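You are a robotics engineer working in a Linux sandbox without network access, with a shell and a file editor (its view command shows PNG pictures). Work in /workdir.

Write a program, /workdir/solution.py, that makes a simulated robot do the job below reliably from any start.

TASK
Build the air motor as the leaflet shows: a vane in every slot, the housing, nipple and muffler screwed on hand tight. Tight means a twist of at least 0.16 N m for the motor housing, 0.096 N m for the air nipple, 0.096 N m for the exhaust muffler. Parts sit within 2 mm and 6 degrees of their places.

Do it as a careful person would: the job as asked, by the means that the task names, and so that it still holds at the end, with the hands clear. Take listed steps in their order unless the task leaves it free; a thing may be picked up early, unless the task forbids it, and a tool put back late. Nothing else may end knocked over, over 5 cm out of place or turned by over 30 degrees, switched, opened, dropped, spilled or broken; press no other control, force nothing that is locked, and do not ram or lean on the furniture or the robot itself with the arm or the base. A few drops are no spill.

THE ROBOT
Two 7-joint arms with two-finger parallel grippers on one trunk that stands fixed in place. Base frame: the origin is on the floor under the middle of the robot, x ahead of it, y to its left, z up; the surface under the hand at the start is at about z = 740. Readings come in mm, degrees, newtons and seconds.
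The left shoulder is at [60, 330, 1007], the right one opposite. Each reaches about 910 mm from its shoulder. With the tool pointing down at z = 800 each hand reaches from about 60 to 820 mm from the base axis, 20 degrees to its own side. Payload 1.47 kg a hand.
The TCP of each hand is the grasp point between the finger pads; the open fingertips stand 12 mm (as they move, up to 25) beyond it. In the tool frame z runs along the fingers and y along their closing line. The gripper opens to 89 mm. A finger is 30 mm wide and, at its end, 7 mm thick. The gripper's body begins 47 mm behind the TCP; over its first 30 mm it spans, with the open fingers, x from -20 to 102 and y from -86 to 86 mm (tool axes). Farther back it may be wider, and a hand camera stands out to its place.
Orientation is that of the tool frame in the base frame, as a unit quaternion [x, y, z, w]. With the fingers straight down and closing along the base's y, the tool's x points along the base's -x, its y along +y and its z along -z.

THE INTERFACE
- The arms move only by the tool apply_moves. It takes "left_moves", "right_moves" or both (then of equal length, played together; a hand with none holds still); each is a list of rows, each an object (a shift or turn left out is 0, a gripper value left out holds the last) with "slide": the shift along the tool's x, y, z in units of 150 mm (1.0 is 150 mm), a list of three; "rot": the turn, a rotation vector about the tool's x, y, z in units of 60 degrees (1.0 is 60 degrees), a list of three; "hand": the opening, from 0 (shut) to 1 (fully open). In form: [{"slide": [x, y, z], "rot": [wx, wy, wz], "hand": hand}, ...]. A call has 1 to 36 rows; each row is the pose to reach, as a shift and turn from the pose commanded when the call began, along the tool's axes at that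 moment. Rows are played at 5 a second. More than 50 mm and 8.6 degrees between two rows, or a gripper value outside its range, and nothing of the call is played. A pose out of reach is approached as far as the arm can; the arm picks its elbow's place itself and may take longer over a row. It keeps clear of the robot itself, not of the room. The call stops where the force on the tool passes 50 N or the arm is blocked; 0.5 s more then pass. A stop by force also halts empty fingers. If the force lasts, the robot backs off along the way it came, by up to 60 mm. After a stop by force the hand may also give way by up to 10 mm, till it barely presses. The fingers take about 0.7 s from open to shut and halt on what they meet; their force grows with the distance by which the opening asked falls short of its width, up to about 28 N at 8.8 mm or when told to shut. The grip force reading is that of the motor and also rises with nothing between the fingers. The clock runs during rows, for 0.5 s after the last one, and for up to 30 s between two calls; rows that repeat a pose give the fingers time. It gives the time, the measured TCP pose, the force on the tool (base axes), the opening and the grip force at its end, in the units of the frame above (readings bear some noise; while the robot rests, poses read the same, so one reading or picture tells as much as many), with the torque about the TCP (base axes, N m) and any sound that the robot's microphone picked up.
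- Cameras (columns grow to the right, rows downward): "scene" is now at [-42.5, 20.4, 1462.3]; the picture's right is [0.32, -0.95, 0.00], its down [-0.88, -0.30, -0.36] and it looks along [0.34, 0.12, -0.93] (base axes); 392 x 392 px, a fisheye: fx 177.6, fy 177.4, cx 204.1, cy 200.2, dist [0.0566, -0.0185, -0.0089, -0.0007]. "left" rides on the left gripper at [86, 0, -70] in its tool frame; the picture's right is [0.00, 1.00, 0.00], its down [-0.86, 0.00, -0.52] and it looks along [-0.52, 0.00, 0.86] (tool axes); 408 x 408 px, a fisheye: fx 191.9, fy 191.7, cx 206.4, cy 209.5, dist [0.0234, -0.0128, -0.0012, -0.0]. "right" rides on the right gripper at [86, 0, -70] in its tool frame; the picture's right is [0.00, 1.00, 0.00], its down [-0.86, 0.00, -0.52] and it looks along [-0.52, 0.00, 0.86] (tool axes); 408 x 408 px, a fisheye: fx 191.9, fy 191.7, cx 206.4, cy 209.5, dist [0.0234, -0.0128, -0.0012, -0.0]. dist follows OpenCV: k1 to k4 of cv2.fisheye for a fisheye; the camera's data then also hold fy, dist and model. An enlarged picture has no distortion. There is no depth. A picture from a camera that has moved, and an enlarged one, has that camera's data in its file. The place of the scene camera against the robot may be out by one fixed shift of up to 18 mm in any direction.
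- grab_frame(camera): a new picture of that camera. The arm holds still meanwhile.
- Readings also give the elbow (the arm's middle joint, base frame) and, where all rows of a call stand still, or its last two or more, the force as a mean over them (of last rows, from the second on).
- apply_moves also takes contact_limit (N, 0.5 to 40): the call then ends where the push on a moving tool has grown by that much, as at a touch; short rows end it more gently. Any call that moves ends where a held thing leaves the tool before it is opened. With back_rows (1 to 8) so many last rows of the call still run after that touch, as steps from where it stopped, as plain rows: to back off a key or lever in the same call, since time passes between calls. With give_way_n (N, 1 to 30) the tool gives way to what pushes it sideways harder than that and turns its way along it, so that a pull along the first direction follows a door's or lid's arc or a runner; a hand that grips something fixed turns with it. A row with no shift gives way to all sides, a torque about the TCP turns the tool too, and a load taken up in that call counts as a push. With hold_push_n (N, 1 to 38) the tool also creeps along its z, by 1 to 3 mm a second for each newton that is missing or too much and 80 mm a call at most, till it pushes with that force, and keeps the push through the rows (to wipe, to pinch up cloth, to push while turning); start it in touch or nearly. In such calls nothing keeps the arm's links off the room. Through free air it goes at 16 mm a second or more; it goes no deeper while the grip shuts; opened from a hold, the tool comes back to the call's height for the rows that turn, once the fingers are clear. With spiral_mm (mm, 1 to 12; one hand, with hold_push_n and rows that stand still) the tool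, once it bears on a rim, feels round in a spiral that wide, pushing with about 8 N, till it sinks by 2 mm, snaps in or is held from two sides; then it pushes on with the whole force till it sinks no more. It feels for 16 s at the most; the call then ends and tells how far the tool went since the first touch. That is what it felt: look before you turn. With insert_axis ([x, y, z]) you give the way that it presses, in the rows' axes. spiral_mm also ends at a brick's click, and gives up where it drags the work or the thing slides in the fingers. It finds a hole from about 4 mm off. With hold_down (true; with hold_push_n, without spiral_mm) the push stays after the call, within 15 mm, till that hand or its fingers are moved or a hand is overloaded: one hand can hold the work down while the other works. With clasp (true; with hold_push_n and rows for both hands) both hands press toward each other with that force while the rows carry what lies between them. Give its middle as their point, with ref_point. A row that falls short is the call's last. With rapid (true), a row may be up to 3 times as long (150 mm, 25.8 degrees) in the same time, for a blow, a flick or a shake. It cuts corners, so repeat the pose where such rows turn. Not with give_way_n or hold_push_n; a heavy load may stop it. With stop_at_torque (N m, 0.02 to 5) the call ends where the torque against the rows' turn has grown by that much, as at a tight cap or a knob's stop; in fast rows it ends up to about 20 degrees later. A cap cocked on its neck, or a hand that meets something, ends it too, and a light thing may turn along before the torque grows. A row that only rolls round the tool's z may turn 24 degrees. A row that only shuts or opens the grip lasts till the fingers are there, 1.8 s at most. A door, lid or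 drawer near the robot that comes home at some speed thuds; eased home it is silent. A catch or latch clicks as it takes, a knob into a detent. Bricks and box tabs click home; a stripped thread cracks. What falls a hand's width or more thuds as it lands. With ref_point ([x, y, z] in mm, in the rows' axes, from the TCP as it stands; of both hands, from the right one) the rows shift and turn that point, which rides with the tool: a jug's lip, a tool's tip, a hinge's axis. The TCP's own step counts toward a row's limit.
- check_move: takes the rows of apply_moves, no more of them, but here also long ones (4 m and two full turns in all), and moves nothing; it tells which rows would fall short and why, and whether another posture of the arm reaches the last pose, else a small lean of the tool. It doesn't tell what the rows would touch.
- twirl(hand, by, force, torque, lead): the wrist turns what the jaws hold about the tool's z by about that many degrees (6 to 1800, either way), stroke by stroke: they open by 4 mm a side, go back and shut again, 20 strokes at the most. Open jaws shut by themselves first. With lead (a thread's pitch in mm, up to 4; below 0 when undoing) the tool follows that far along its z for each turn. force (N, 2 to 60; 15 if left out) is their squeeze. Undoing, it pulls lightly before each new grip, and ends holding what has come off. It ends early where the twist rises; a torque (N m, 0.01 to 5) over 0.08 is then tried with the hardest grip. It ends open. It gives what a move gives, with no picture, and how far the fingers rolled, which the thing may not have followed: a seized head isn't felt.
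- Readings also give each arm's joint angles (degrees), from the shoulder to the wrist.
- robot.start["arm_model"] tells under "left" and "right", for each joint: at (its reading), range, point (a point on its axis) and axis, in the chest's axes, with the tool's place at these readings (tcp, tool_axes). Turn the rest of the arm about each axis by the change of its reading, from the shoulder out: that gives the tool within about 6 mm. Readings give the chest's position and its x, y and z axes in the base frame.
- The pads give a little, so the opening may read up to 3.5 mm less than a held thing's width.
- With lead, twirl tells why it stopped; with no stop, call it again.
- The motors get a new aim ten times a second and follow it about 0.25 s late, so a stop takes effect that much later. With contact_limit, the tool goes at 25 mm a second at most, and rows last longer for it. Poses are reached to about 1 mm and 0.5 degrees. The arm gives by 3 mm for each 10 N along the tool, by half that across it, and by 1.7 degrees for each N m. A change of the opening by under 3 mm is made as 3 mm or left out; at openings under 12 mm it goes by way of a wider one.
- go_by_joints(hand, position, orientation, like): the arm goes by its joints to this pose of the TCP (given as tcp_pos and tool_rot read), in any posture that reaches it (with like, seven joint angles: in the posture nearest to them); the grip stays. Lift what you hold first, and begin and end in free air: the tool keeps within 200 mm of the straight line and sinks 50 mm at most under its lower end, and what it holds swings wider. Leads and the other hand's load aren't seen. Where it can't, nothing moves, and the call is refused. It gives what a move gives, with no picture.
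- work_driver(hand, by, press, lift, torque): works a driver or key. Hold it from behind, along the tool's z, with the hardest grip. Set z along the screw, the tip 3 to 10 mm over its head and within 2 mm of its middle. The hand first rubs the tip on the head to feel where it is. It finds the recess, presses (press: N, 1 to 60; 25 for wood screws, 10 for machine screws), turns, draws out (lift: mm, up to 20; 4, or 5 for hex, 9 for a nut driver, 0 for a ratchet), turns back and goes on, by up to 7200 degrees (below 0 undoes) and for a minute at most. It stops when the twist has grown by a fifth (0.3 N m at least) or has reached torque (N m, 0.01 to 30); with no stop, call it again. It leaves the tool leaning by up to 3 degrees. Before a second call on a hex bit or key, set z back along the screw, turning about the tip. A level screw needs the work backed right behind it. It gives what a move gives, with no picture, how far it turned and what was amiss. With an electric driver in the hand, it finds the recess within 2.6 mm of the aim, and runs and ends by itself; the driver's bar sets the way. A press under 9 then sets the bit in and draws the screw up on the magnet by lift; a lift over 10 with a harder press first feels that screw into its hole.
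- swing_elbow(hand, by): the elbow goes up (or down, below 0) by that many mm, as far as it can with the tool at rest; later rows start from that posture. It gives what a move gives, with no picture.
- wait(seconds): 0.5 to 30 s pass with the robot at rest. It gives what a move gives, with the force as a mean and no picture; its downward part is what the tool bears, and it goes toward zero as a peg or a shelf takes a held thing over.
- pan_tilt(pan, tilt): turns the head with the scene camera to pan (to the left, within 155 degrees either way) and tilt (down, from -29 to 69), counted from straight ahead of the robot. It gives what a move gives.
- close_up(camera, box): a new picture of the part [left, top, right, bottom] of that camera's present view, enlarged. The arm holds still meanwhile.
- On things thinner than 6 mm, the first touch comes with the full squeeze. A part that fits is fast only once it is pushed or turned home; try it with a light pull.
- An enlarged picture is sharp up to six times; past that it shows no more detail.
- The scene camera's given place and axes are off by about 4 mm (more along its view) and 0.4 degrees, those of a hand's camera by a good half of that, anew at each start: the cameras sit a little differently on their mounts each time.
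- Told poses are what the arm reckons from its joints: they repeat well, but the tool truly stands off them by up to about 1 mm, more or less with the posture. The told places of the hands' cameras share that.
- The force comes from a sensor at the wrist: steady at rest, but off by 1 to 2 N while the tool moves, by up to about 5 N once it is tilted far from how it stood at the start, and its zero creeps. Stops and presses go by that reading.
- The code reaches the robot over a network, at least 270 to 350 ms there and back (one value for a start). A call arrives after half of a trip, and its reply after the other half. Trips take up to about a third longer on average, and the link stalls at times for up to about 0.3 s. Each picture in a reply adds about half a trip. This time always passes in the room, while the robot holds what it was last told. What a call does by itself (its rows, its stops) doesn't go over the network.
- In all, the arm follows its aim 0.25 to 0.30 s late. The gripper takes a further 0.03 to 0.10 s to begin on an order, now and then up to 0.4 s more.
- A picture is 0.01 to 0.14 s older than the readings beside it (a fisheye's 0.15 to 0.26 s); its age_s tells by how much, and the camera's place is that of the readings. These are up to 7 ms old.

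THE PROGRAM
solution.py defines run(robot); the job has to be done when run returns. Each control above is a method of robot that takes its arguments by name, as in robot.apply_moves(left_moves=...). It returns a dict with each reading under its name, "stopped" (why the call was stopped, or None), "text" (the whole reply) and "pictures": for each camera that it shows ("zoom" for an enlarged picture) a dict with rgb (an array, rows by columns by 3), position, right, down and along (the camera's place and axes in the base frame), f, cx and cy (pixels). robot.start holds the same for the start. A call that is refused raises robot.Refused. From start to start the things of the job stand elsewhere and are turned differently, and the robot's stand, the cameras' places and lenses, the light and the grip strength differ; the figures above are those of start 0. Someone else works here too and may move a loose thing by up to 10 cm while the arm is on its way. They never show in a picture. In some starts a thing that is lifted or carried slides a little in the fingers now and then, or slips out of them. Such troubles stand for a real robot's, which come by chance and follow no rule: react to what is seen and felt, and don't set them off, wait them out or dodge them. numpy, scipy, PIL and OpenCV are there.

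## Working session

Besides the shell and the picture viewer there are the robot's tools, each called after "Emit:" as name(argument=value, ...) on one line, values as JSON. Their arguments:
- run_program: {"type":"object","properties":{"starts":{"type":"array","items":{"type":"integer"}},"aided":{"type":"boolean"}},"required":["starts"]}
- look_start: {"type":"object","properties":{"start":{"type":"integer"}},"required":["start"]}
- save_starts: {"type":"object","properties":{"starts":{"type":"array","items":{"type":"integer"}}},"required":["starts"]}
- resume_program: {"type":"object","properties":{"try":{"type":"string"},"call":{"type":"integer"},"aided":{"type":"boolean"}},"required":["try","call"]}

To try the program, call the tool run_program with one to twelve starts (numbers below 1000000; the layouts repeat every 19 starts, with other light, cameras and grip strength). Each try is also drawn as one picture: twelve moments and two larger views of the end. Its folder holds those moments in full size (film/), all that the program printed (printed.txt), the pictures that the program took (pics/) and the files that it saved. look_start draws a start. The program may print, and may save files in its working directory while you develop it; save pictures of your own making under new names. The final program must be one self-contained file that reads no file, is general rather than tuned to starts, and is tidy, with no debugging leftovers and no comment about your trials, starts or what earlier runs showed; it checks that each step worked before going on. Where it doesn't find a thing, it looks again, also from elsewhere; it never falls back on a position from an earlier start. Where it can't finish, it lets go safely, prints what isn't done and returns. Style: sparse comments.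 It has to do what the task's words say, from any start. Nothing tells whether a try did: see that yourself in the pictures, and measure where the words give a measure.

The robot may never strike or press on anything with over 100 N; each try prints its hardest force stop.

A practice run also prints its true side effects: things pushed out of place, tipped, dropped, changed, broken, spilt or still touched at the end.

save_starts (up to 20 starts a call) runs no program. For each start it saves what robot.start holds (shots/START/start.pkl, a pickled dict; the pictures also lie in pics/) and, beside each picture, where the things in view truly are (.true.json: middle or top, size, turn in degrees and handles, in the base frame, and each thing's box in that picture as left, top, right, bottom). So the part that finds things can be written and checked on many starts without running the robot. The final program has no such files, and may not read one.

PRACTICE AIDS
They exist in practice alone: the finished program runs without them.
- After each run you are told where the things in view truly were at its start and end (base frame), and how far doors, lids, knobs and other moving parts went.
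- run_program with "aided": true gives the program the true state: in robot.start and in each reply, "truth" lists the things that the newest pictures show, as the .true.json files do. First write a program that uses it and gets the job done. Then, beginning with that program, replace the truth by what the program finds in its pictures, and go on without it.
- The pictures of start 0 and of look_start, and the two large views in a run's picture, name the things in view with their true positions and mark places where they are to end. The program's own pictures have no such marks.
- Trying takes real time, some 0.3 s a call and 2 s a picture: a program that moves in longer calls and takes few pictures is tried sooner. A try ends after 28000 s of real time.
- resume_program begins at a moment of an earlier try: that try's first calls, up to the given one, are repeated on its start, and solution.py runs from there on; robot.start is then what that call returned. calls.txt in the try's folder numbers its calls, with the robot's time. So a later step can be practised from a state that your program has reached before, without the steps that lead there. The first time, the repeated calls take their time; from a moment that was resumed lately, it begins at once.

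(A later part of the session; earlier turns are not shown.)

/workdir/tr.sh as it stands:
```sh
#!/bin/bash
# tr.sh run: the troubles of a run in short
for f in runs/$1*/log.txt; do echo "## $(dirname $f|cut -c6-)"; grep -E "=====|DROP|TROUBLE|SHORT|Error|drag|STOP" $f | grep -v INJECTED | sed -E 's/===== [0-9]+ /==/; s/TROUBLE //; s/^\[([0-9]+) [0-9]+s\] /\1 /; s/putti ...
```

Emit:
run_program(starts=[79,83,84,85,86,87,88,89,95])

```text
start 79: the program ran to its end; ended at 1782 s after 593 calls; force stops 0; side effects: none; picture: runs/045_start79/film.png
truly, at the start (base frame, mm): motor bearing middle [730.0, -283.0, 768.0], turned -90.0 degrees; motor bearing middle [730.0, -339.0, 768.0], turned -90.0 degrees; cylinder liner middle [626.0, -14.0, 758.0], turned -176.0 degrees; slotted rotor middle [536.0, -60.0, 780.0], turned -59.0 degrees; rotor vane middle [610.0, 265.0, 762.0], turned 0.0 degrees; rotor vane middle [610.0, 229.0, 762.0], turned 0.0 degrees; rotor vane middle [610.0, 193.0, 762.0], turned 0.0 degrees; rotor vane middle [610.0, 157.0, 762.0], turned 0.0 degrees; rotor vane middle [610.0, 121.0, 762.0], turned 0.0 degrees; rotor vane middle [610.0, 85.0, 762.0], turned 0.0 degrees; end plate middle [758.0, 258.0, 747.0], turned 46.0 degrees; motor housing middle [528.0, -198.0, 774.0], turned -121.0 degrees; air nipple middle [755.0, -181.0, 750.0], turned -97.0 degrees; exhaust muffler middle [631.0, -191.0, 748.0], turned 71.0 degrees; motor manifold middle [720.0, -70.0, 777.0], turned -90.0 degrees; fuse leaflet middle [926.0, -290.0, 873.0], turned 90.0 degrees
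truly, at the end (base frame, mm): motor bearing middle [693.0, -71.0, 770.0], turned 90.0 degrees; motor bearing middle [730.0, -339.0, 768.0], turned -90.0 degrees; cylinder liner middle [693.0, -72.0, 792.0], turned -90.0 degrees; slotted rotor middle [601.0, -72.0, 760.0], turned -102.0 degrees; end plate middle [758.0, 258.0, 747.0], turned 46.0 degrees; motor housing middle [528.0, -198.0, 774.0], turned -121.0 degrees; air nipple middle [755.0, -181.0, 750.0], turned -97.0 degrees; exhaust muffler middle [631.0, -191.0, 748.0], turned 71.0 degrees; filter lid middle [595.0, 600.0, 754.0], turned -90.0 degrees; filter element middle [595.0, 680.0, 751.0], turned -90.0 degrees
Not done: rotor and all after it (the rotor is not to be seen).
steps 3 troubles 3

start 83: the program ran to its end; ended at 1560 s after 798 calls; force stops 0; side effects: none; picture: runs/045_start83/film.png
truly, at the start (base frame, mm): motor bearing middle [630.0, -83.0, 768.0], turned -90.0 degrees; motor bearing middle [630.0, -139.0, 768.0], turned -90.0 degrees; cylinder liner middle [484.0, 209.0, 758.0], turned 22.0 degrees; slotted rotor middle [520.0, -127.0, 780.0], turned -143.0 degrees; rotor vane middle [510.0, 465.0, 762.0], turned 0.0 degrees; rotor vane middle [510.0, 429.0, 762.0], turned 0.0 degrees; rotor vane middle [510.0, 393.0, 762.0], turned 0.0 degrees; rotor vane middle [510.0, 357.0, 762.0], turned 0.0 degrees; rotor vane middle [510.0, 321.0, 762.0], turned 0.0 degrees; rotor vane middle [510.0, 285.0, 762.0], turned 0.0 degrees; end plate middle [608.0, 387.0, 747.0], turned 147.0 degrees; motor housing middle [520.0, -19.0, 774.0], turned -11.0 degrees; air nipple middle [520.0, 54.0, 748.0], turned -61.0 degrees; exhaust muffler middle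 [424.0, 110.0, 748.0], turned -148.0 degrees; motor manifold middle [620.0, 130.0, 777.0], turned -90.0 degrees; fuse leaflet middle [826.0, -90.0, 873.0], turned 90.0 degrees
truly, at the end (base frame, mm): motor bearing middle [620.0, 130.0, 770.0], turned 90.0 degrees; motor bearing middle [620.0, 130.0, 820.0], turned -58.0 degrees; cylinder liner middle [620.0, 130.0, 792.0], turned -90.0 degrees; slotted rotor middle [620.0, 130.0, 806.0], turned -3.0 degrees; end plate middle [620.0, 130.0, 817.0], turned -90.0 degrees; motor housing middle [620.0, 130.0, 797.0], turned 174.0 degrees; air nipple middle [620.0, 196.0, 775.0], turned 30.0 degrees; exhaust muffler middle [619.0, 64.0, 774.0], turned 120.0 degrees
The air motor is built.
steps 17 troubles 3

start 84: the program ran to its end; ended at 1004 s after 472 calls; force stops 0; side effects: none; picture: runs/045_start84/film.png
truly, at the start (base frame, mm): motor bearing middle [530.0, -183.0, 768.0], turned -90.0 degrees; motor bearing middle [530.0, -239.0, 768.0], turned -90.0 degrees; cylinder liner middle [400.0, 82.0, 758.0], turned 161.0 degrees; slotted rotor middle [463.0, -401.0, 780.0], turned -23.0 degrees; rotor vane middle [410.0, 365.0, 762.0], turned 0.0 degrees; rotor vane middle [410.0, 329.0, 762.0], turned 0.0 degrees; rotor vane middle [410.0, 293.0, 762.0], turned 0.0 degrees; rotor vane middle [410.0, 257.0, 762.0], turned 0.0 degrees; rotor vane middle [410.0, 221.0, 762.0], turned 0.0 degrees; rotor vane middle [410.0, 185.0, 762.0], turned 0.0 degrees; end plate middle [524.0, 392.0, 747.0], turned -101.0 degrees; motor housing middle [357.0, -31.0, 774.0], turned -127.0 degrees; air nipple middle [358.0, -123.0, 748.0], turned -52.0 degrees; exhaust muffler middle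 [414.0, -228.0, 748.0], turned -55.0 degrees; fuse leaflet middle [726.0, -190.0, 873.0], turned 90.0 degrees; motor manifold middle [520.0, 30.0, 777.0], turned -90.0 degrees
truly, at the end (base frame, mm): motor bearing middle [520.0, 30.0, 770.0], turned -88.0 degrees; motor bearing middle [530.0, -239.0, 768.0], turned -90.0 degrees; cylinder liner middle [520.0, 29.0, 792.0], turned -90.0 degrees; slotted rotor middle [521.0, 30.0, 806.0], turned -30.0 degrees; rotor vane middle [513.0, 17.0, 792.0], turned -120.0 degrees; rotor vane middle [528.0, 17.0, 792.0], turned -60.0 degrees; rotor vane middle [393.0, 59.0, 758.0], turned -109.0 degrees; end plate middle [524.0, 392.0, 747.0], turned -101.0 degrees; motor housing middle [357.0, -31.0, 774.0], turned -127.0 degrees; air nipple middle [358.0, -123.0, 748.0], turned -52.0 degrees; exhaust muffler middle [414.0, -228.0, 748.0], turned -55.0 degrees; filter lid middle [395.0, 700.0, 754.0], turned -90.0 degrees; oil dipstick middle [535.0, 682.0, 785.0], turned -90.0 degrees; acorn nut middle [465.0, 735.0, 750.0], turned -90.0 degrees; filter element middle [395.0, 780.0, 751.0], turned -90.0 degrees; acorn nut middle [465.0, 785.0, 750.0], turned -90.0 degrees
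Not done: vane 4 and all after it (the left arm fell short of its aim).
steps 7 troubles 14

start 85: the program ran to its end; ended at 1394 s after 749 calls; force stops 0; side effects: none; picture: runs/045_start85/film.png
truly, at the start (base frame, mm): motor bearing middle [630.0, -283.0, 768.0], turned -90.0 degrees; motor bearing middle [630.0, -339.0, 768.0], turned -90.0 degrees; cylinder liner middle [443.0, -133.0, 758.0], turned 24.0 degrees; slotted rotor middle [528.0, -15.0, 780.0], turned -84.0 degrees; rotor vane middle [510.0, 265.0, 762.0], turned 0.0 degrees; rotor vane middle [510.0, 229.0, 762.0], turned 0.0 degrees; rotor vane middle [510.0, 193.0, 762.0], turned 0.0 degrees; rotor vane middle [510.0, 157.0, 762.0], turned 0.0 degrees; rotor vane middle [510.0, 121.0, 762.0], turned 0.0 degrees; rotor vane middle [510.0, 85.0, 762.0], turned 0.0 degrees; end plate middle [585.0, 191.0, 747.0], turned -4.0 degrees; motor housing middle [492.0, -434.0, 774.0], turned -136.0 degrees; air nipple middle [538.0, -305.0, 748.0], turned -164.0 degrees; exhaust muffler middle [680.0, -346.0, 748.0], turned -125.0 degrees; motor manifold middle [620.0, -70.0, 777.0], turned -90.0 degrees; motor leaflet middle [877.0, 164.0, 873.0], turned -101.0 degrees
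truly, at the end (base frame, mm): motor bearing middle [620.0, -70.0, 770.0], turned -89.0 degrees; motor bearing middle [620.0, -70.0, 820.0], turned -31.0 degrees; cylinder liner middle [619.0, -70.0, 792.0], turned -92.0 degrees; slotted rotor middle [620.0, -70.0, 806.0], turned -15.0 degrees; rotor vane middle [615.0, -86.0, 792.0], turned 75.0 degrees; rotor vane middle [605.0, -74.0, 792.0], turned -165.0 degrees; rotor vane middle [634.0, -66.0, 792.0], turned 15.0 degrees; end plate middle [620.0, -70.0, 817.0], turned -89.0 degrees; motor housing middle [620.0, -70.0, 797.0], turned 80.0 degrees; air nipple middle [619.0, -4.0, 775.0], turned 61.0 degrees; exhaust muffler middle [620.0, -136.0, 774.0], turned 120.0 degrees; filter lid middle [495.0, 600.0, 754.0], turned -90.0 degrees; filter element middle [495.0, 680.0, 751.0], turned -90.0 degrees; acorn nut middle [565.0, 635.0, 750.0], turned -90.0 degrees; oil dipstick middle [635.0, 582.0, 785.0], turned -90.0 degrees; acorn nut middle [565.0, 685.0, 750.0], turned -90.0 degrees
The air motor is built.
steps 17 troubles 2

start 86: the program ran to its end; ended at 1578 s after 791 calls; force stops 0; side effects: none; picture: runs/045_start86/film.png
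truly, at the start (base frame, mm): motor bearing middle [680.0, -83.0, 768.0], turned -90.0 degrees; motor bearing middle [680.0, -139.0, 768.0], turned -90.0 degrees; cylinder liner middle [572.0, 70.0, 758.0], turned 46.0 degrees; slotted rotor middle [624.0, -232.0, 778.0], turned 22.0 degrees; rotor vane middle [560.0, 465.0, 762.0], turned 0.0 degrees; rotor vane middle [560.0, 429.0, 762.0], turned 0.0 degrees; rotor vane middle [560.0, 393.0, 762.0], turned 0.0 degrees; rotor vane middle [560.0, 357.0, 762.0], turned 0.0 degrees; rotor vane middle [560.0, 321.0, 762.0], turned 0.0 degrees; rotor vane middle [560.0, 285.0, 762.0], turned 0.0 degrees; end plate middle [483.0, 190.0, 747.0], turned -170.0 degrees; motor housing middle [492.0, -141.0, 774.0], turned -80.0 degrees; air nipple middle [603.0, -123.0, 748.0], turned -63.0 degrees; exhaust muffler middle [581.0, -35.0, 748.0], turned -51.0 degrees; motor manifold middle [670.0, 130.0, 777.0], turned -90.0 degrees
truly, at the end (base frame, mm): motor bearing middle [669.0, 130.0, 770.0], turned 127.0 degrees; motor bearing middle [669.0, 130.0, 820.0], turned -151.0 degrees; cylinder liner middle [669.0, 130.0, 792.0], turned -90.0 degrees; slotted rotor middle [669.0, 130.0, 806.0], turned -132.0 degrees; end plate middle [669.0, 130.0, 817.0], turned -89.0 degrees; motor housing middle [669.0, 130.0, 797.0], turned -24.0 degrees; air nipple middle [667.0, 196.0, 775.0], turned 37.0 degrees; exhaust muffler middle [671.0, 64.0, 774.0], turned 166.0 degrees
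The air motor is built.
steps 17 troubles 5

start 87: the program ran to its end; ended at 1125 s after 610 calls; force stops 0; side effects: none; picture: runs/045_start87/film.png
truly, at the start (base frame, mm): motor bearing middle [580.0, -133.0, 768.0], turned -90.0 degrees; motor bearing middle [580.0, -189.0, 768.0], turned -90.0 degrees; cylinder liner middle [373.0, 310.0, 758.0], turned -142.0 degrees; slotted rotor middle [464.0, -292.0, 780.0], turned 69.0 degrees; rotor vane middle [460.0, 415.0, 762.0], turned 0.0 degrees; rotor vane middle [460.0, 379.0, 762.0], turned 0.0 degrees; rotor vane middle [460.0, 307.0, 762.0], turned 0.0 degrees; rotor vane middle [460.0, 271.0, 762.0], turned 0.0 degrees; rotor vane middle [460.0, 235.0, 762.0], turned 0.0 degrees; end plate middle [631.0, 251.0, 747.0], turned 96.0 degrees; motor housing middle [409.0, 80.0, 774.0], turned -23.0 degrees; air nipple middle [499.0, 30.0, 748.0], turned -95.0 degrees; exhaust muffler middle [415.0, -99.0, 748.0], turned 32.0 degrees; fuse leaflet middle [776.0, -140.0, 873.0], turned 90.0 degrees; motor manifold middle [570.0, 80.0, 777.0], turned -90.0 degrees; motor leaflet middle [818.0, 314.0, 873.0], turned -87.0 degrees
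truly, at the end (base frame, mm): motor bearing middle [569.0, 80.0, 770.0], turned -90.0 degrees; motor bearing middle [569.0, 80.0, 820.0], turned -16.0 degrees; cylinder liner middle [569.0, 79.0, 792.0], turned -90.0 degrees; slotted rotor middle [569.0, 80.0, 806.0], turned -165.0 degrees; rotor vane middle [558.0, 69.0, 792.0], turned -136.0 degrees; rotor vane middle [579.0, 90.0, 792.0], turned 45.0 degrees; end plate middle [569.0, 79.0, 817.0], turned -90.0 degrees; motor housing middle [569.0, 79.0, 797.0], turned -25.0 degrees; air nipple middle [569.0, 145.0, 775.0], turned 30.0 degrees; exhaust muffler middle [569.0, 13.0, 774.0], turned 166.0 degrees; filter lid middle [445.0, 750.0, 754.0], turned -90.0 degrees; oil dipstick middle [585.0, 732.0, 785.0], turned -90.0 degrees
The air motor is built.
steps 17 troubles 0

start 88: the program ran to its end; ended at 1191 s after 637 calls; force stops 0; side effects: none; picture: runs/045_start88/film.png
truly, at the start (base frame, mm): motor bearing middle [530.0, -233.0, 768.0], turned -90.0 degrees; motor bearing middle [530.0, -289.0, 768.0], turned -90.0 degrees; cylinder liner middle [424.0, 29.0, 758.0], turned 91.0 degrees; slotted rotor middle [414.0, -119.0, 780.0], turned 90.0 degrees; rotor vane middle [410.0, 315.0, 762.0], turned 0.0 degrees; rotor vane middle [410.0, 279.0, 762.0], turned 0.0 degrees; rotor vane middle [410.0, 243.0, 762.0], turned 0.0 degrees; rotor vane middle [410.0, 207.0, 762.0], turned 0.0 degrees; rotor vane middle [410.0, 171.0, 762.0], turned 0.0 degrees; rotor vane middle [410.0, 135.0, 762.0], turned 0.0 degrees; end plate middle [382.0, 384.0, 747.0], turned 131.0 degrees; motor housing middle [349.0, -372.0, 774.0], turned 118.0 degrees; air nipple middle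 [435.0, -459.0, 748.0], turned -67.0 degrees; exhaust muffler middle [377.0, -272.0, 748.0], turned 89.0 degrees; motor manifold middle [520.0, -20.0, 777.0], turned -90.0 degrees; motor leaflet middle [750.0, 250.0, 873.0], turned -97.0 degrees
truly, at the end (base frame, mm): motor bearing middle [520.0, -20.0, 770.0], turned -91.0 degrees; motor bearing middle [521.0, -20.0, 820.0], turned 134.0 degrees; cylinder liner middle [520.0, -20.0, 792.0], turned -90.0 degrees; slotted rotor middle [521.0, -20.0, 806.0], turned 30.0 degrees; rotor vane middle [505.0, -20.0, 792.0], turned 180.0 degrees; rotor vane middle [513.0, -33.0, 792.0], turned -120.0 degrees; rotor vane middle [528.0, -33.0, 792.0], turned -60.0 degrees; rotor vane middle [528.0, -8.0, 792.0], turned 60.0 degrees; rotor vane middle [513.0, -8.0, 792.0], turned -60.0 degrees; end plate middle [521.0, -20.0, 817.0], turned -90.0 degrees; motor housing middle [521.0, -20.0, 797.0], turned 127.0 degrees; air nipple middle [520.0, 46.0, 775.0], turned 60.0 degrees; exhaust muffler middle [521.0, -86.0, 774.0], turned 120.0 degrees; filter lid middle [395.0, 650.0, 754.0], turned -90.0 degrees; oil dipstick middle [535.0, 632.0, 785.0], turned -90.0 degrees; acorn nut middle [465.0, 685.0, 750.0], turned -90.0 degrees
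The air motor is built.
steps 17 troubles 0

start 89: the program ran to its end; ended at 1456 s after 789 calls; force stops 0; side effects: none; picture: runs/045_start89/film.png
truly, at the start (base frame, mm): motor bearing middle [630.0, -183.0, 768.0], turned -90.0 degrees; motor bearing middle [630.0, -239.0, 768.0], turned -90.0 degrees; cylinder liner middle [627.0, 205.0, 758.0], turned -91.0 degrees; slotted rotor middle [485.0, -112.0, 780.0], turned 2.0 degrees; rotor vane middle [510.0, 365.0, 762.0], turned 0.0 degrees; rotor vane middle [510.0, 329.0, 762.0], turned 0.0 degrees; rotor vane middle [510.0, 293.0, 762.0], turned 0.0 degrees; rotor vane middle [510.0, 257.0, 762.0], turned 0.0 degrees; rotor vane middle [510.0, 221.0, 762.0], turned 0.0 degrees; rotor vane middle [510.0, 185.0, 762.0], turned 0.0 degrees; end plate middle [615.0, 395.0, 747.0], turned 74.0 degrees; motor housing middle [493.0, 73.0, 774.0], turned -140.0 degrees; air nipple middle [537.0, -193.0, 748.0], turned -162.0 degrees; exhaust muffler middle [653.0, -420.0, 748.0], turned 143.0 degrees; motor manifold middle [620.0, 30.0, 777.0], turned -90.0 degrees
truly, at the end (base frame, mm): motor bearing middle [601.0, 27.0, 770.0], turned 91.0 degrees; motor bearing middle [600.0, 27.0, 820.0], turned -105.0 degrees; cylinder liner middle [601.0, 28.0, 792.0], turned -90.0 degrees; slotted rotor middle [600.0, 27.0, 806.0], turned -135.0 degrees; end plate middle [600.0, 27.0, 817.0], turned -89.0 degrees; motor housing middle [601.0, 27.0, 797.0], turned 52.0 degrees; air nipple middle [600.0, 93.0, 775.0], turned 8.0 degrees; exhaust muffler middle [601.0, -39.0, 774.0], turned 105.0 degrees; filter lid middle [495.0, 700.0, 754.0], turned -90.0 degrees
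The air motor is built.
steps 17 troubles 4

start 95: the program ran to its end; ended at 1412 s after 702 calls; force stops 0; side effects: none; picture: runs/045_start95/film.png
truly, at the start (base frame, mm): motor bearing middle [680.0, -233.0, 768.0], turned -90.0 degrees; motor bearing middle [680.0, -289.0, 768.0], turned -90.0 degrees; cylinder liner middle [516.0, 429.0, 758.0], turned -164.0 degrees; slotted rotor middle [559.0, -49.0, 780.0], turned -48.0 degrees; rotor vane middle [560.0, 315.0, 762.0], turned 0.0 degrees; rotor vane middle [560.0, 279.0, 762.0], turned 0.0 degrees; rotor vane middle [560.0, 243.0, 762.0], turned 0.0 degrees; rotor vane middle [560.0, 207.0, 762.0], turned 0.0 degrees; rotor vane middle [560.0, 171.0, 762.0], turned 0.0 degrees; rotor vane middle [560.0, 135.0, 762.0], turned 0.0 degrees; end plate middle [765.0, 365.0, 747.0], turned 85.0 degrees; motor housing middle [468.0, -106.0, 774.0], turned 153.0 degrees; air nipple middle [545.0, -195.0, 748.0], turned 137.0 degrees; exhaust muffler middle [571.0, -130.0, 748.0], turned -61.0 degrees; fuse leaflet middle [876.0, -240.0, 873.0], turned 90.0 degrees; motor manifold middle [670.0, -20.0, 777.0], turned -90.0 degrees
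truly, at the end (base frame, mm): motor bearing middle [669.0, -21.0, 770.0], turned 90.0 degrees; motor bearing middle [669.0, -21.0, 820.0], turned -32.0 degrees; cylinder liner middle [669.0, -21.0, 792.0], turned -90.0 degrees; slotted rotor middle [670.0, -21.0, 806.0], turned 119.0 degrees; end plate middle [669.0, -21.0, 817.0], turned -90.0 degrees; motor housing middle [669.0, -21.0, 797.0], turned 23.0 degrees; air nipple middle [669.0, 45.0, 775.0], turned 76.0 degrees; exhaust muffler middle [669.0, -87.0, 774.0], turned 150.0 degrees; filter lid middle [545.0, 650.0, 754.0], turned -90.0 degrees; filter element middle [545.0, 730.0, 751.0], turned -90.0 degrees
The air motor is built.
steps 17 troubles 2
```

```bash
cd /workdir && ./tr.sh 045 110 | head -120 && wc src/*
```

```text
## 045_start79

106 ==rotor [ -45.  -44.   14. -127.] [ -1.  59.  47. -51.]: 116 STOP stopped in row 5 (right hand): held thing left tool; commanded pose is now measured one; 116 right arm stopped on its way: stopped in row 5 (right hand): held thing left tool; commanded pose is now m; 349 rotor is not to be seen; 591 rotor is not to be seen; 
last 
## 045_start83

92 ==rotor [ 29.  31. -11. 136.] [ -22.  -42.   -4. -114.]: 101 STOP stopped in row 5 (left hand): held thing left tool; commanded pose is now measured one; 101 left arm stopped on its way: stopped in row 5 (left hand): held thing left tool; commanded pose is now mea; 
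148 ==vane 1 [ 39.  30. -23. 107.] [ -26.  -42.   -0. -117.]: 156 STOP stopped in row 6 (left hand): held thing left tool; commanded pose is now measured one; 156 left arm stopped on its way: stopped in row 6 (left hand): held thing left tool; commanded pose is now mea; 
303 ==vane 5 [ 58.  47. -57.  23.] [ -26.  -42.   -1. -116.]: 312 STOP stopped in row 4 (left hand): held thing left tool; commanded pose is now measured one; 312 left arm stopped on its way: stopped in row 4 (left hand): held thing left tool; commanded pose is now mea; 
last 705 ==screwing down muffler [ 165.  -53. -112.  -64.] [ -15.  -43.   -9. -110.]
## 045_start84

152 ==vane 3 [  2.  29.  38. -13.] [-113.   91.  136.  -53.]: 162 STOP stopped in row 22 (left hand): held thing left tool; commanded pose is now measured one; 162 left arm stopped on its way: stopped in row 22 (left hand): held thing left tool; commanded pose is now me; 224 STOP stopped in row 7 (left hand): held thing left tool; commanded pose is now measured one; 224 left arm stopped on its way: stopped in row 7 (left hand): held thing left tool; commanded pose is now mea; 243 SHORT left [364.07 58.62 810.31] h24.6 z(-26.0,-11.9) [373.70 64.60 891.50] h-1.7 z(-22.4,0.5) [  68.7   5; 
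304 ==vane 4 [  98.   16. -135.   47.] [ -18.   66.   87. -103.]: 313 SHORT left [544.86 30.19 888.56] h1.7 z(0.1,0.0) [518.00 77.90 921.60] h1.3 z(0.5,0.1) [  58.5   68.4  -85; 318 SHORT left [544.86 30.19 888.56] h1.7 z(0.1,0.0) [513.70 82.40 931.90] h1.3 z(0.2,0.0) [  59.3   67.   -85; 322 left arm fell short of its aim; 325 SHORT left [544.86 30.19 888.56] h1.7 z(0.1,0.0) [514.90 83.50 930.40] h1.5 z(0.3,0.0) [  58.9   66.1  -83; 330 SHORT left [544.86 30.19 888.56] h1.7 z(0.1,0.0) [515.40 85.00 930.60] h1.5 z(0.5,0.1) [  59.    66.   -83; 334 left arm fell short of its aim; 337 SHORT left [544.86 30.19 888.56] h1.7 z(0.1,0.0) [515.20 83.70 930.00] h1.6 z(0.3,0.1) [  58.9   66.   -83; 342 SHORT left [544.86 30.19 888.56] h1.7 z(0.1,0.0) [514.00 83.50 932.10] h1.6 z(0.3,0.2) [  58.9   66.   -83; 346 left arm fell short of its aim; 349 SHORT left [544.86 30.19 888.56] h1.7 z(0.1,0.0) [515.40 79.70 930.50] h1.6 z(0.5,-0.2) [  58.9   67.2  -8; 354 SHORT left [544.86 30.19 888.56] h1.7 z(0.1,0.0) [514.90 82.30 930.90] h1.4 z(0.3,0.2) [  58.8   66.5  -84; 358 left arm fell short of its aim; 361 SHORT left [544.86 30.19 888.56] h1.7 z(0.1,0.0) [514.90 80.80 930.00] h1.4 z(0.5,0.0) [  58.8   66.2  -83; 366 SHORT left [544.86 30.19 888.56] h1.7 z(0.1,0.0) [513.90 81.10 928.50] h1.4 z(-0.0,0.2) [  58.8   66.5  -8; 370 left arm fell short of its aim; 373 SHORT left [544.86 30.19 888.56] h1.7 z(0.1,0.0) [514.50 82.80 931.60] h1.4 z(0.3,-0.1) [  58.9   65.8  -8; 378 SHORT left [544.86 30.19 888.56] h1.7 z(0.1,0.0) [515.70 83.30 932.00] h1.5 z(0.3,0.1) [  58.4   66.   -83; 382 left arm fell short of its aim; 385 SHORT left [544.86 30.19 888.56] h1.7 z(0.1,0.0) [513.90 83.40 930.10] h1.6 z(0.2,0.0) [  59.1   66.   -83; 390 SHORT left [544.86 30.19 888.56] h1.7 z(0.1,0.0) [513.90 81.70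 930.70] h1.5 z(0.1,0.0) [  58.8   65.9  -83; 394 left arm fell short of its aim; 397 SHORT left [544.86 30.19 888.56] h1.7 z(0.1,0.0) [515.30 82.30 930.30] h1.8 z(0.3,0.1) [  58.9   67.   -84; 402 SHORT left [544.86 30.19 888.56] h1.7 z(0.1,0.0) [515.60 83.50 931.20] h1.9 z(0.3,0.2) [  58.6   66.   -83; 406 left arm fell short of its aim; 409 SHORT left [544.86 30.19 888.56] h1.7 z(0.1,0.0) [513.70 83.80 932.00] h1.8 z(0.3,0.0) [  59.4   65.8  -83; 414 SHORT left [544.86 30.19 888.56] h1.7 z(0.1,0.0) [515.60 83.40 932.30] h1.8 z(0.3,-0.2) [  58.5   65.8  -8; 418 left arm fell short of its aim; 421 SHORT left [544.86 30.19 888.56] h1.7 z(0.1,0.0) [515.30 79.90 930.40] h1.6 z(0.5,-0.2) [  58.7   66.3  -8; 426 SHORT left [544.86 30.19 888.56] h1.7 z(0.1,0.0) [515.00 82.70 931.90] h1.7 z(0.2,-0.3) [  58.7   66.1  -8; 430 left arm fell short of its aim; 432 SHORT left [544.86 30.19 888.56] h1.7 z(0.1,0.0) [514.20 78.50 929.80] h1.3 z(0.3,-0.2) [  59.2   67.1  -8; 437 SHORT left [544.86 30.19 888.56] h1.7 z(0.1,0.0) [514.30 83.00 930.30] h1.7 z(0.5,-0.1) [  59.1   66.   -8; 441 left arm fell short of its aim; 443 SHORT left [544.86 30.19 888.56] h1.7 z(0.1,0.0) [514.00 78.30 929.00] h1.4 z(0.3,-0.2) [  59.    66.2  -8; 448 SHORT left [544.86 30.19 888.56] h1.7 z(0.1,0.0) [514.70 82.40 929.70] h1.7 z(0.1,0.0) [  58.7   66.3  -83; 452 left arm fell short of its aim; 461 SHORT left [300.00 450.00 1000.00] h-90.0 z(0.0,0.0) [128.70 228.30 939.90] h-100.3 z(0.0,0.0) [ 159.5   6; 467 SHORT left [300.00 450.00 1000.00] h-90.0 z(0.0,0.0) [108.40 15.20 999.60] h156.5 z(-0.0,0.4) [ 152.7   48; 
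last 
## 045_start85

106 ==vane 1 [ -43.  -44.   13. -126.] [-11.  43.  50. -16.]: 116 STOP stopped in row 19 (left hand): held thing left tool; commanded pose is now measured one; 116 left arm stopped on its way: stopped in row 19 (left hand): held thing left tool; commanded pose is now me; 
343 ==end plate [-120.   83.  135.  -59.] [-9. 44. 46. 88.]: 350 fingers missed end plate; 
last 653 ==screwing down muffler [ 29.  68.  52. -72.] [-118.   86.  135.  -57.]
## 045_start86

28 ==first bearing [ -45.  -44.   14. -127.] [ 24.  50.  26. -49.]: 63 STOP stopped in row 10 (left hand): held thing left tool; commanded pose is now measured one; 63 left arm stopped on its way: stopped in row 10 (left hand): held thing left tool; commanded pose is now mea; 84 bearing is not where it was; 
322 ==end plate [  2.  35.  21. 162.] [ 14. -50. -30. -92.]: 331 STOP stopped in row 12 (left hand): held thing left tool; commanded pose is now measured one; 331 left arm stopped on its way: stopped in row 12 (left hand): held thing left tool; commanded pose is now me; 
504 ==nipple [  9.  40.  14. -18.] [ 14. -50. -29. -92.]: 512 STOP stopped in row 4 (left hand): held thing left tool; commanded pose is now measured one; 512 left arm stopped on its way: stopped in row 4 (left hand): held thing left tool; commanded pose is now mea; 544 STOP stopped in row 10 (left hand): held thing left tool; commanded pose is now measured one; 544 left arm stopped on its way: stopped in row 10 (left hand): held thing left tool; commanded pose is now me; 
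last 700 ==screwing down muffler [ -19.  -43.   -6. -112.] [ 61.  57. -54.  83.]
## 045_start87

last 518 ==screwing down muffler [ -42.  -43.   12. -126.] [-108.  -35.  128.   73.]
## 045_start88

395 ==nipple [ -18.  -42.   -7. -112.] [36. 21. -3. 92.]: 405 SHORT right [502.70 56.71 828.59] h149.6 z(30.1,-17.3) [489.60 -6.70 905.90] h179.1 z(25.3,-0.2) [-63.8 -9; 
last 545 ==screwing down muffler [ 12.  56.  64. -55.] [-124.   80.  135.  -62.]
## 045_start89

117 ==vane 1 [ -34.  -42.    5. -121.] [-109.  -60.  112.  114.]: 126 STOP stopped in row 4 (left hand): held thing left tool; commanded pose is now measured one; 126 left arm stopped on its way: stopped in row 4 (left hand): held thing left tool; commanded pose is now mea; 
290 ==end plate [-12.  32.  49. -43.] [ -32.  -42.    4. -120.]: 299 STOP stopped in row 6 (left hand): held thing left tool; commanded pose is now measured one; 299 left arm stopped on its way: stopped in row 6 (left hand): held thing left tool; commanded pose is now mea; 
336 ==second bearing [ 12.  35.  24. 113.] [ -32.  -42.    4. -120.]: 367 bearing is not in fingers as it was; 
623 ==muffler [ 66.  44. -54.  66.] [-122.   82.  135.  -60.]: 631 STOP stopped in row 4 (right hand): held thing left tool; commanded pose is now measured one; 631 right arm stopped on its way: stopped in row 4 (right hand): held thing left tool; commanded pose is now m; 
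690 ==screwing down muffler [ 174.  -60. -109.  -66.] [-102.  100.  140.  -45.]: 692 SHORT left [602.68 -39.17 841.00] h-58.9 z(-0.0,0.1) [583.70 -43.10 901.90] h-153.0 z(32.3,15.9) [ 175.2  ; 
last 
## 045_start95

232 ==vane 6 [-114.   89.  136.  -54.] [ 39.  60. -35.  45.]: 247 hand cannot bring vane to its place; 281 hand cannot bring vane to its place; 
570 ==muffler [ -1.  59.  49. 118.] [ 32. -60. -39. -80.]: 580 SHORT right [657.54 -106.39 827.43] h-119.8 z(16.8,29.3) [594.10 -127.40 896.90] h-29.0 z(18.6,-10.3) [175; 
605 ==screwing down muffler [-116.   88.  136.  -56.] [ 159.  -68. -111.  -27.]: 607 SHORT right [670.87 -86.20 840.43] h-59.7 z(-0.1,-0.0) [660.60 -102.50 893.80] h-110.4 z(10.3,28.9) [175.4; 
last 
   83   233  1826 src/a_geom.py
  197  1289  9141 src/b_shapes.py
  193  1325 10189 src/c_vision.py
  180  1298  9106 src/c_zfind.py
  224  1292 10985 src/d_arm.py
  336  2154 18032 src/e_cell.py
  152  1234  8167 src/f_plan.py
  266  1842 14301 src/g_hands.py
  283  1631 14384 src/h_job.py
 1914 12298 96131 total
```

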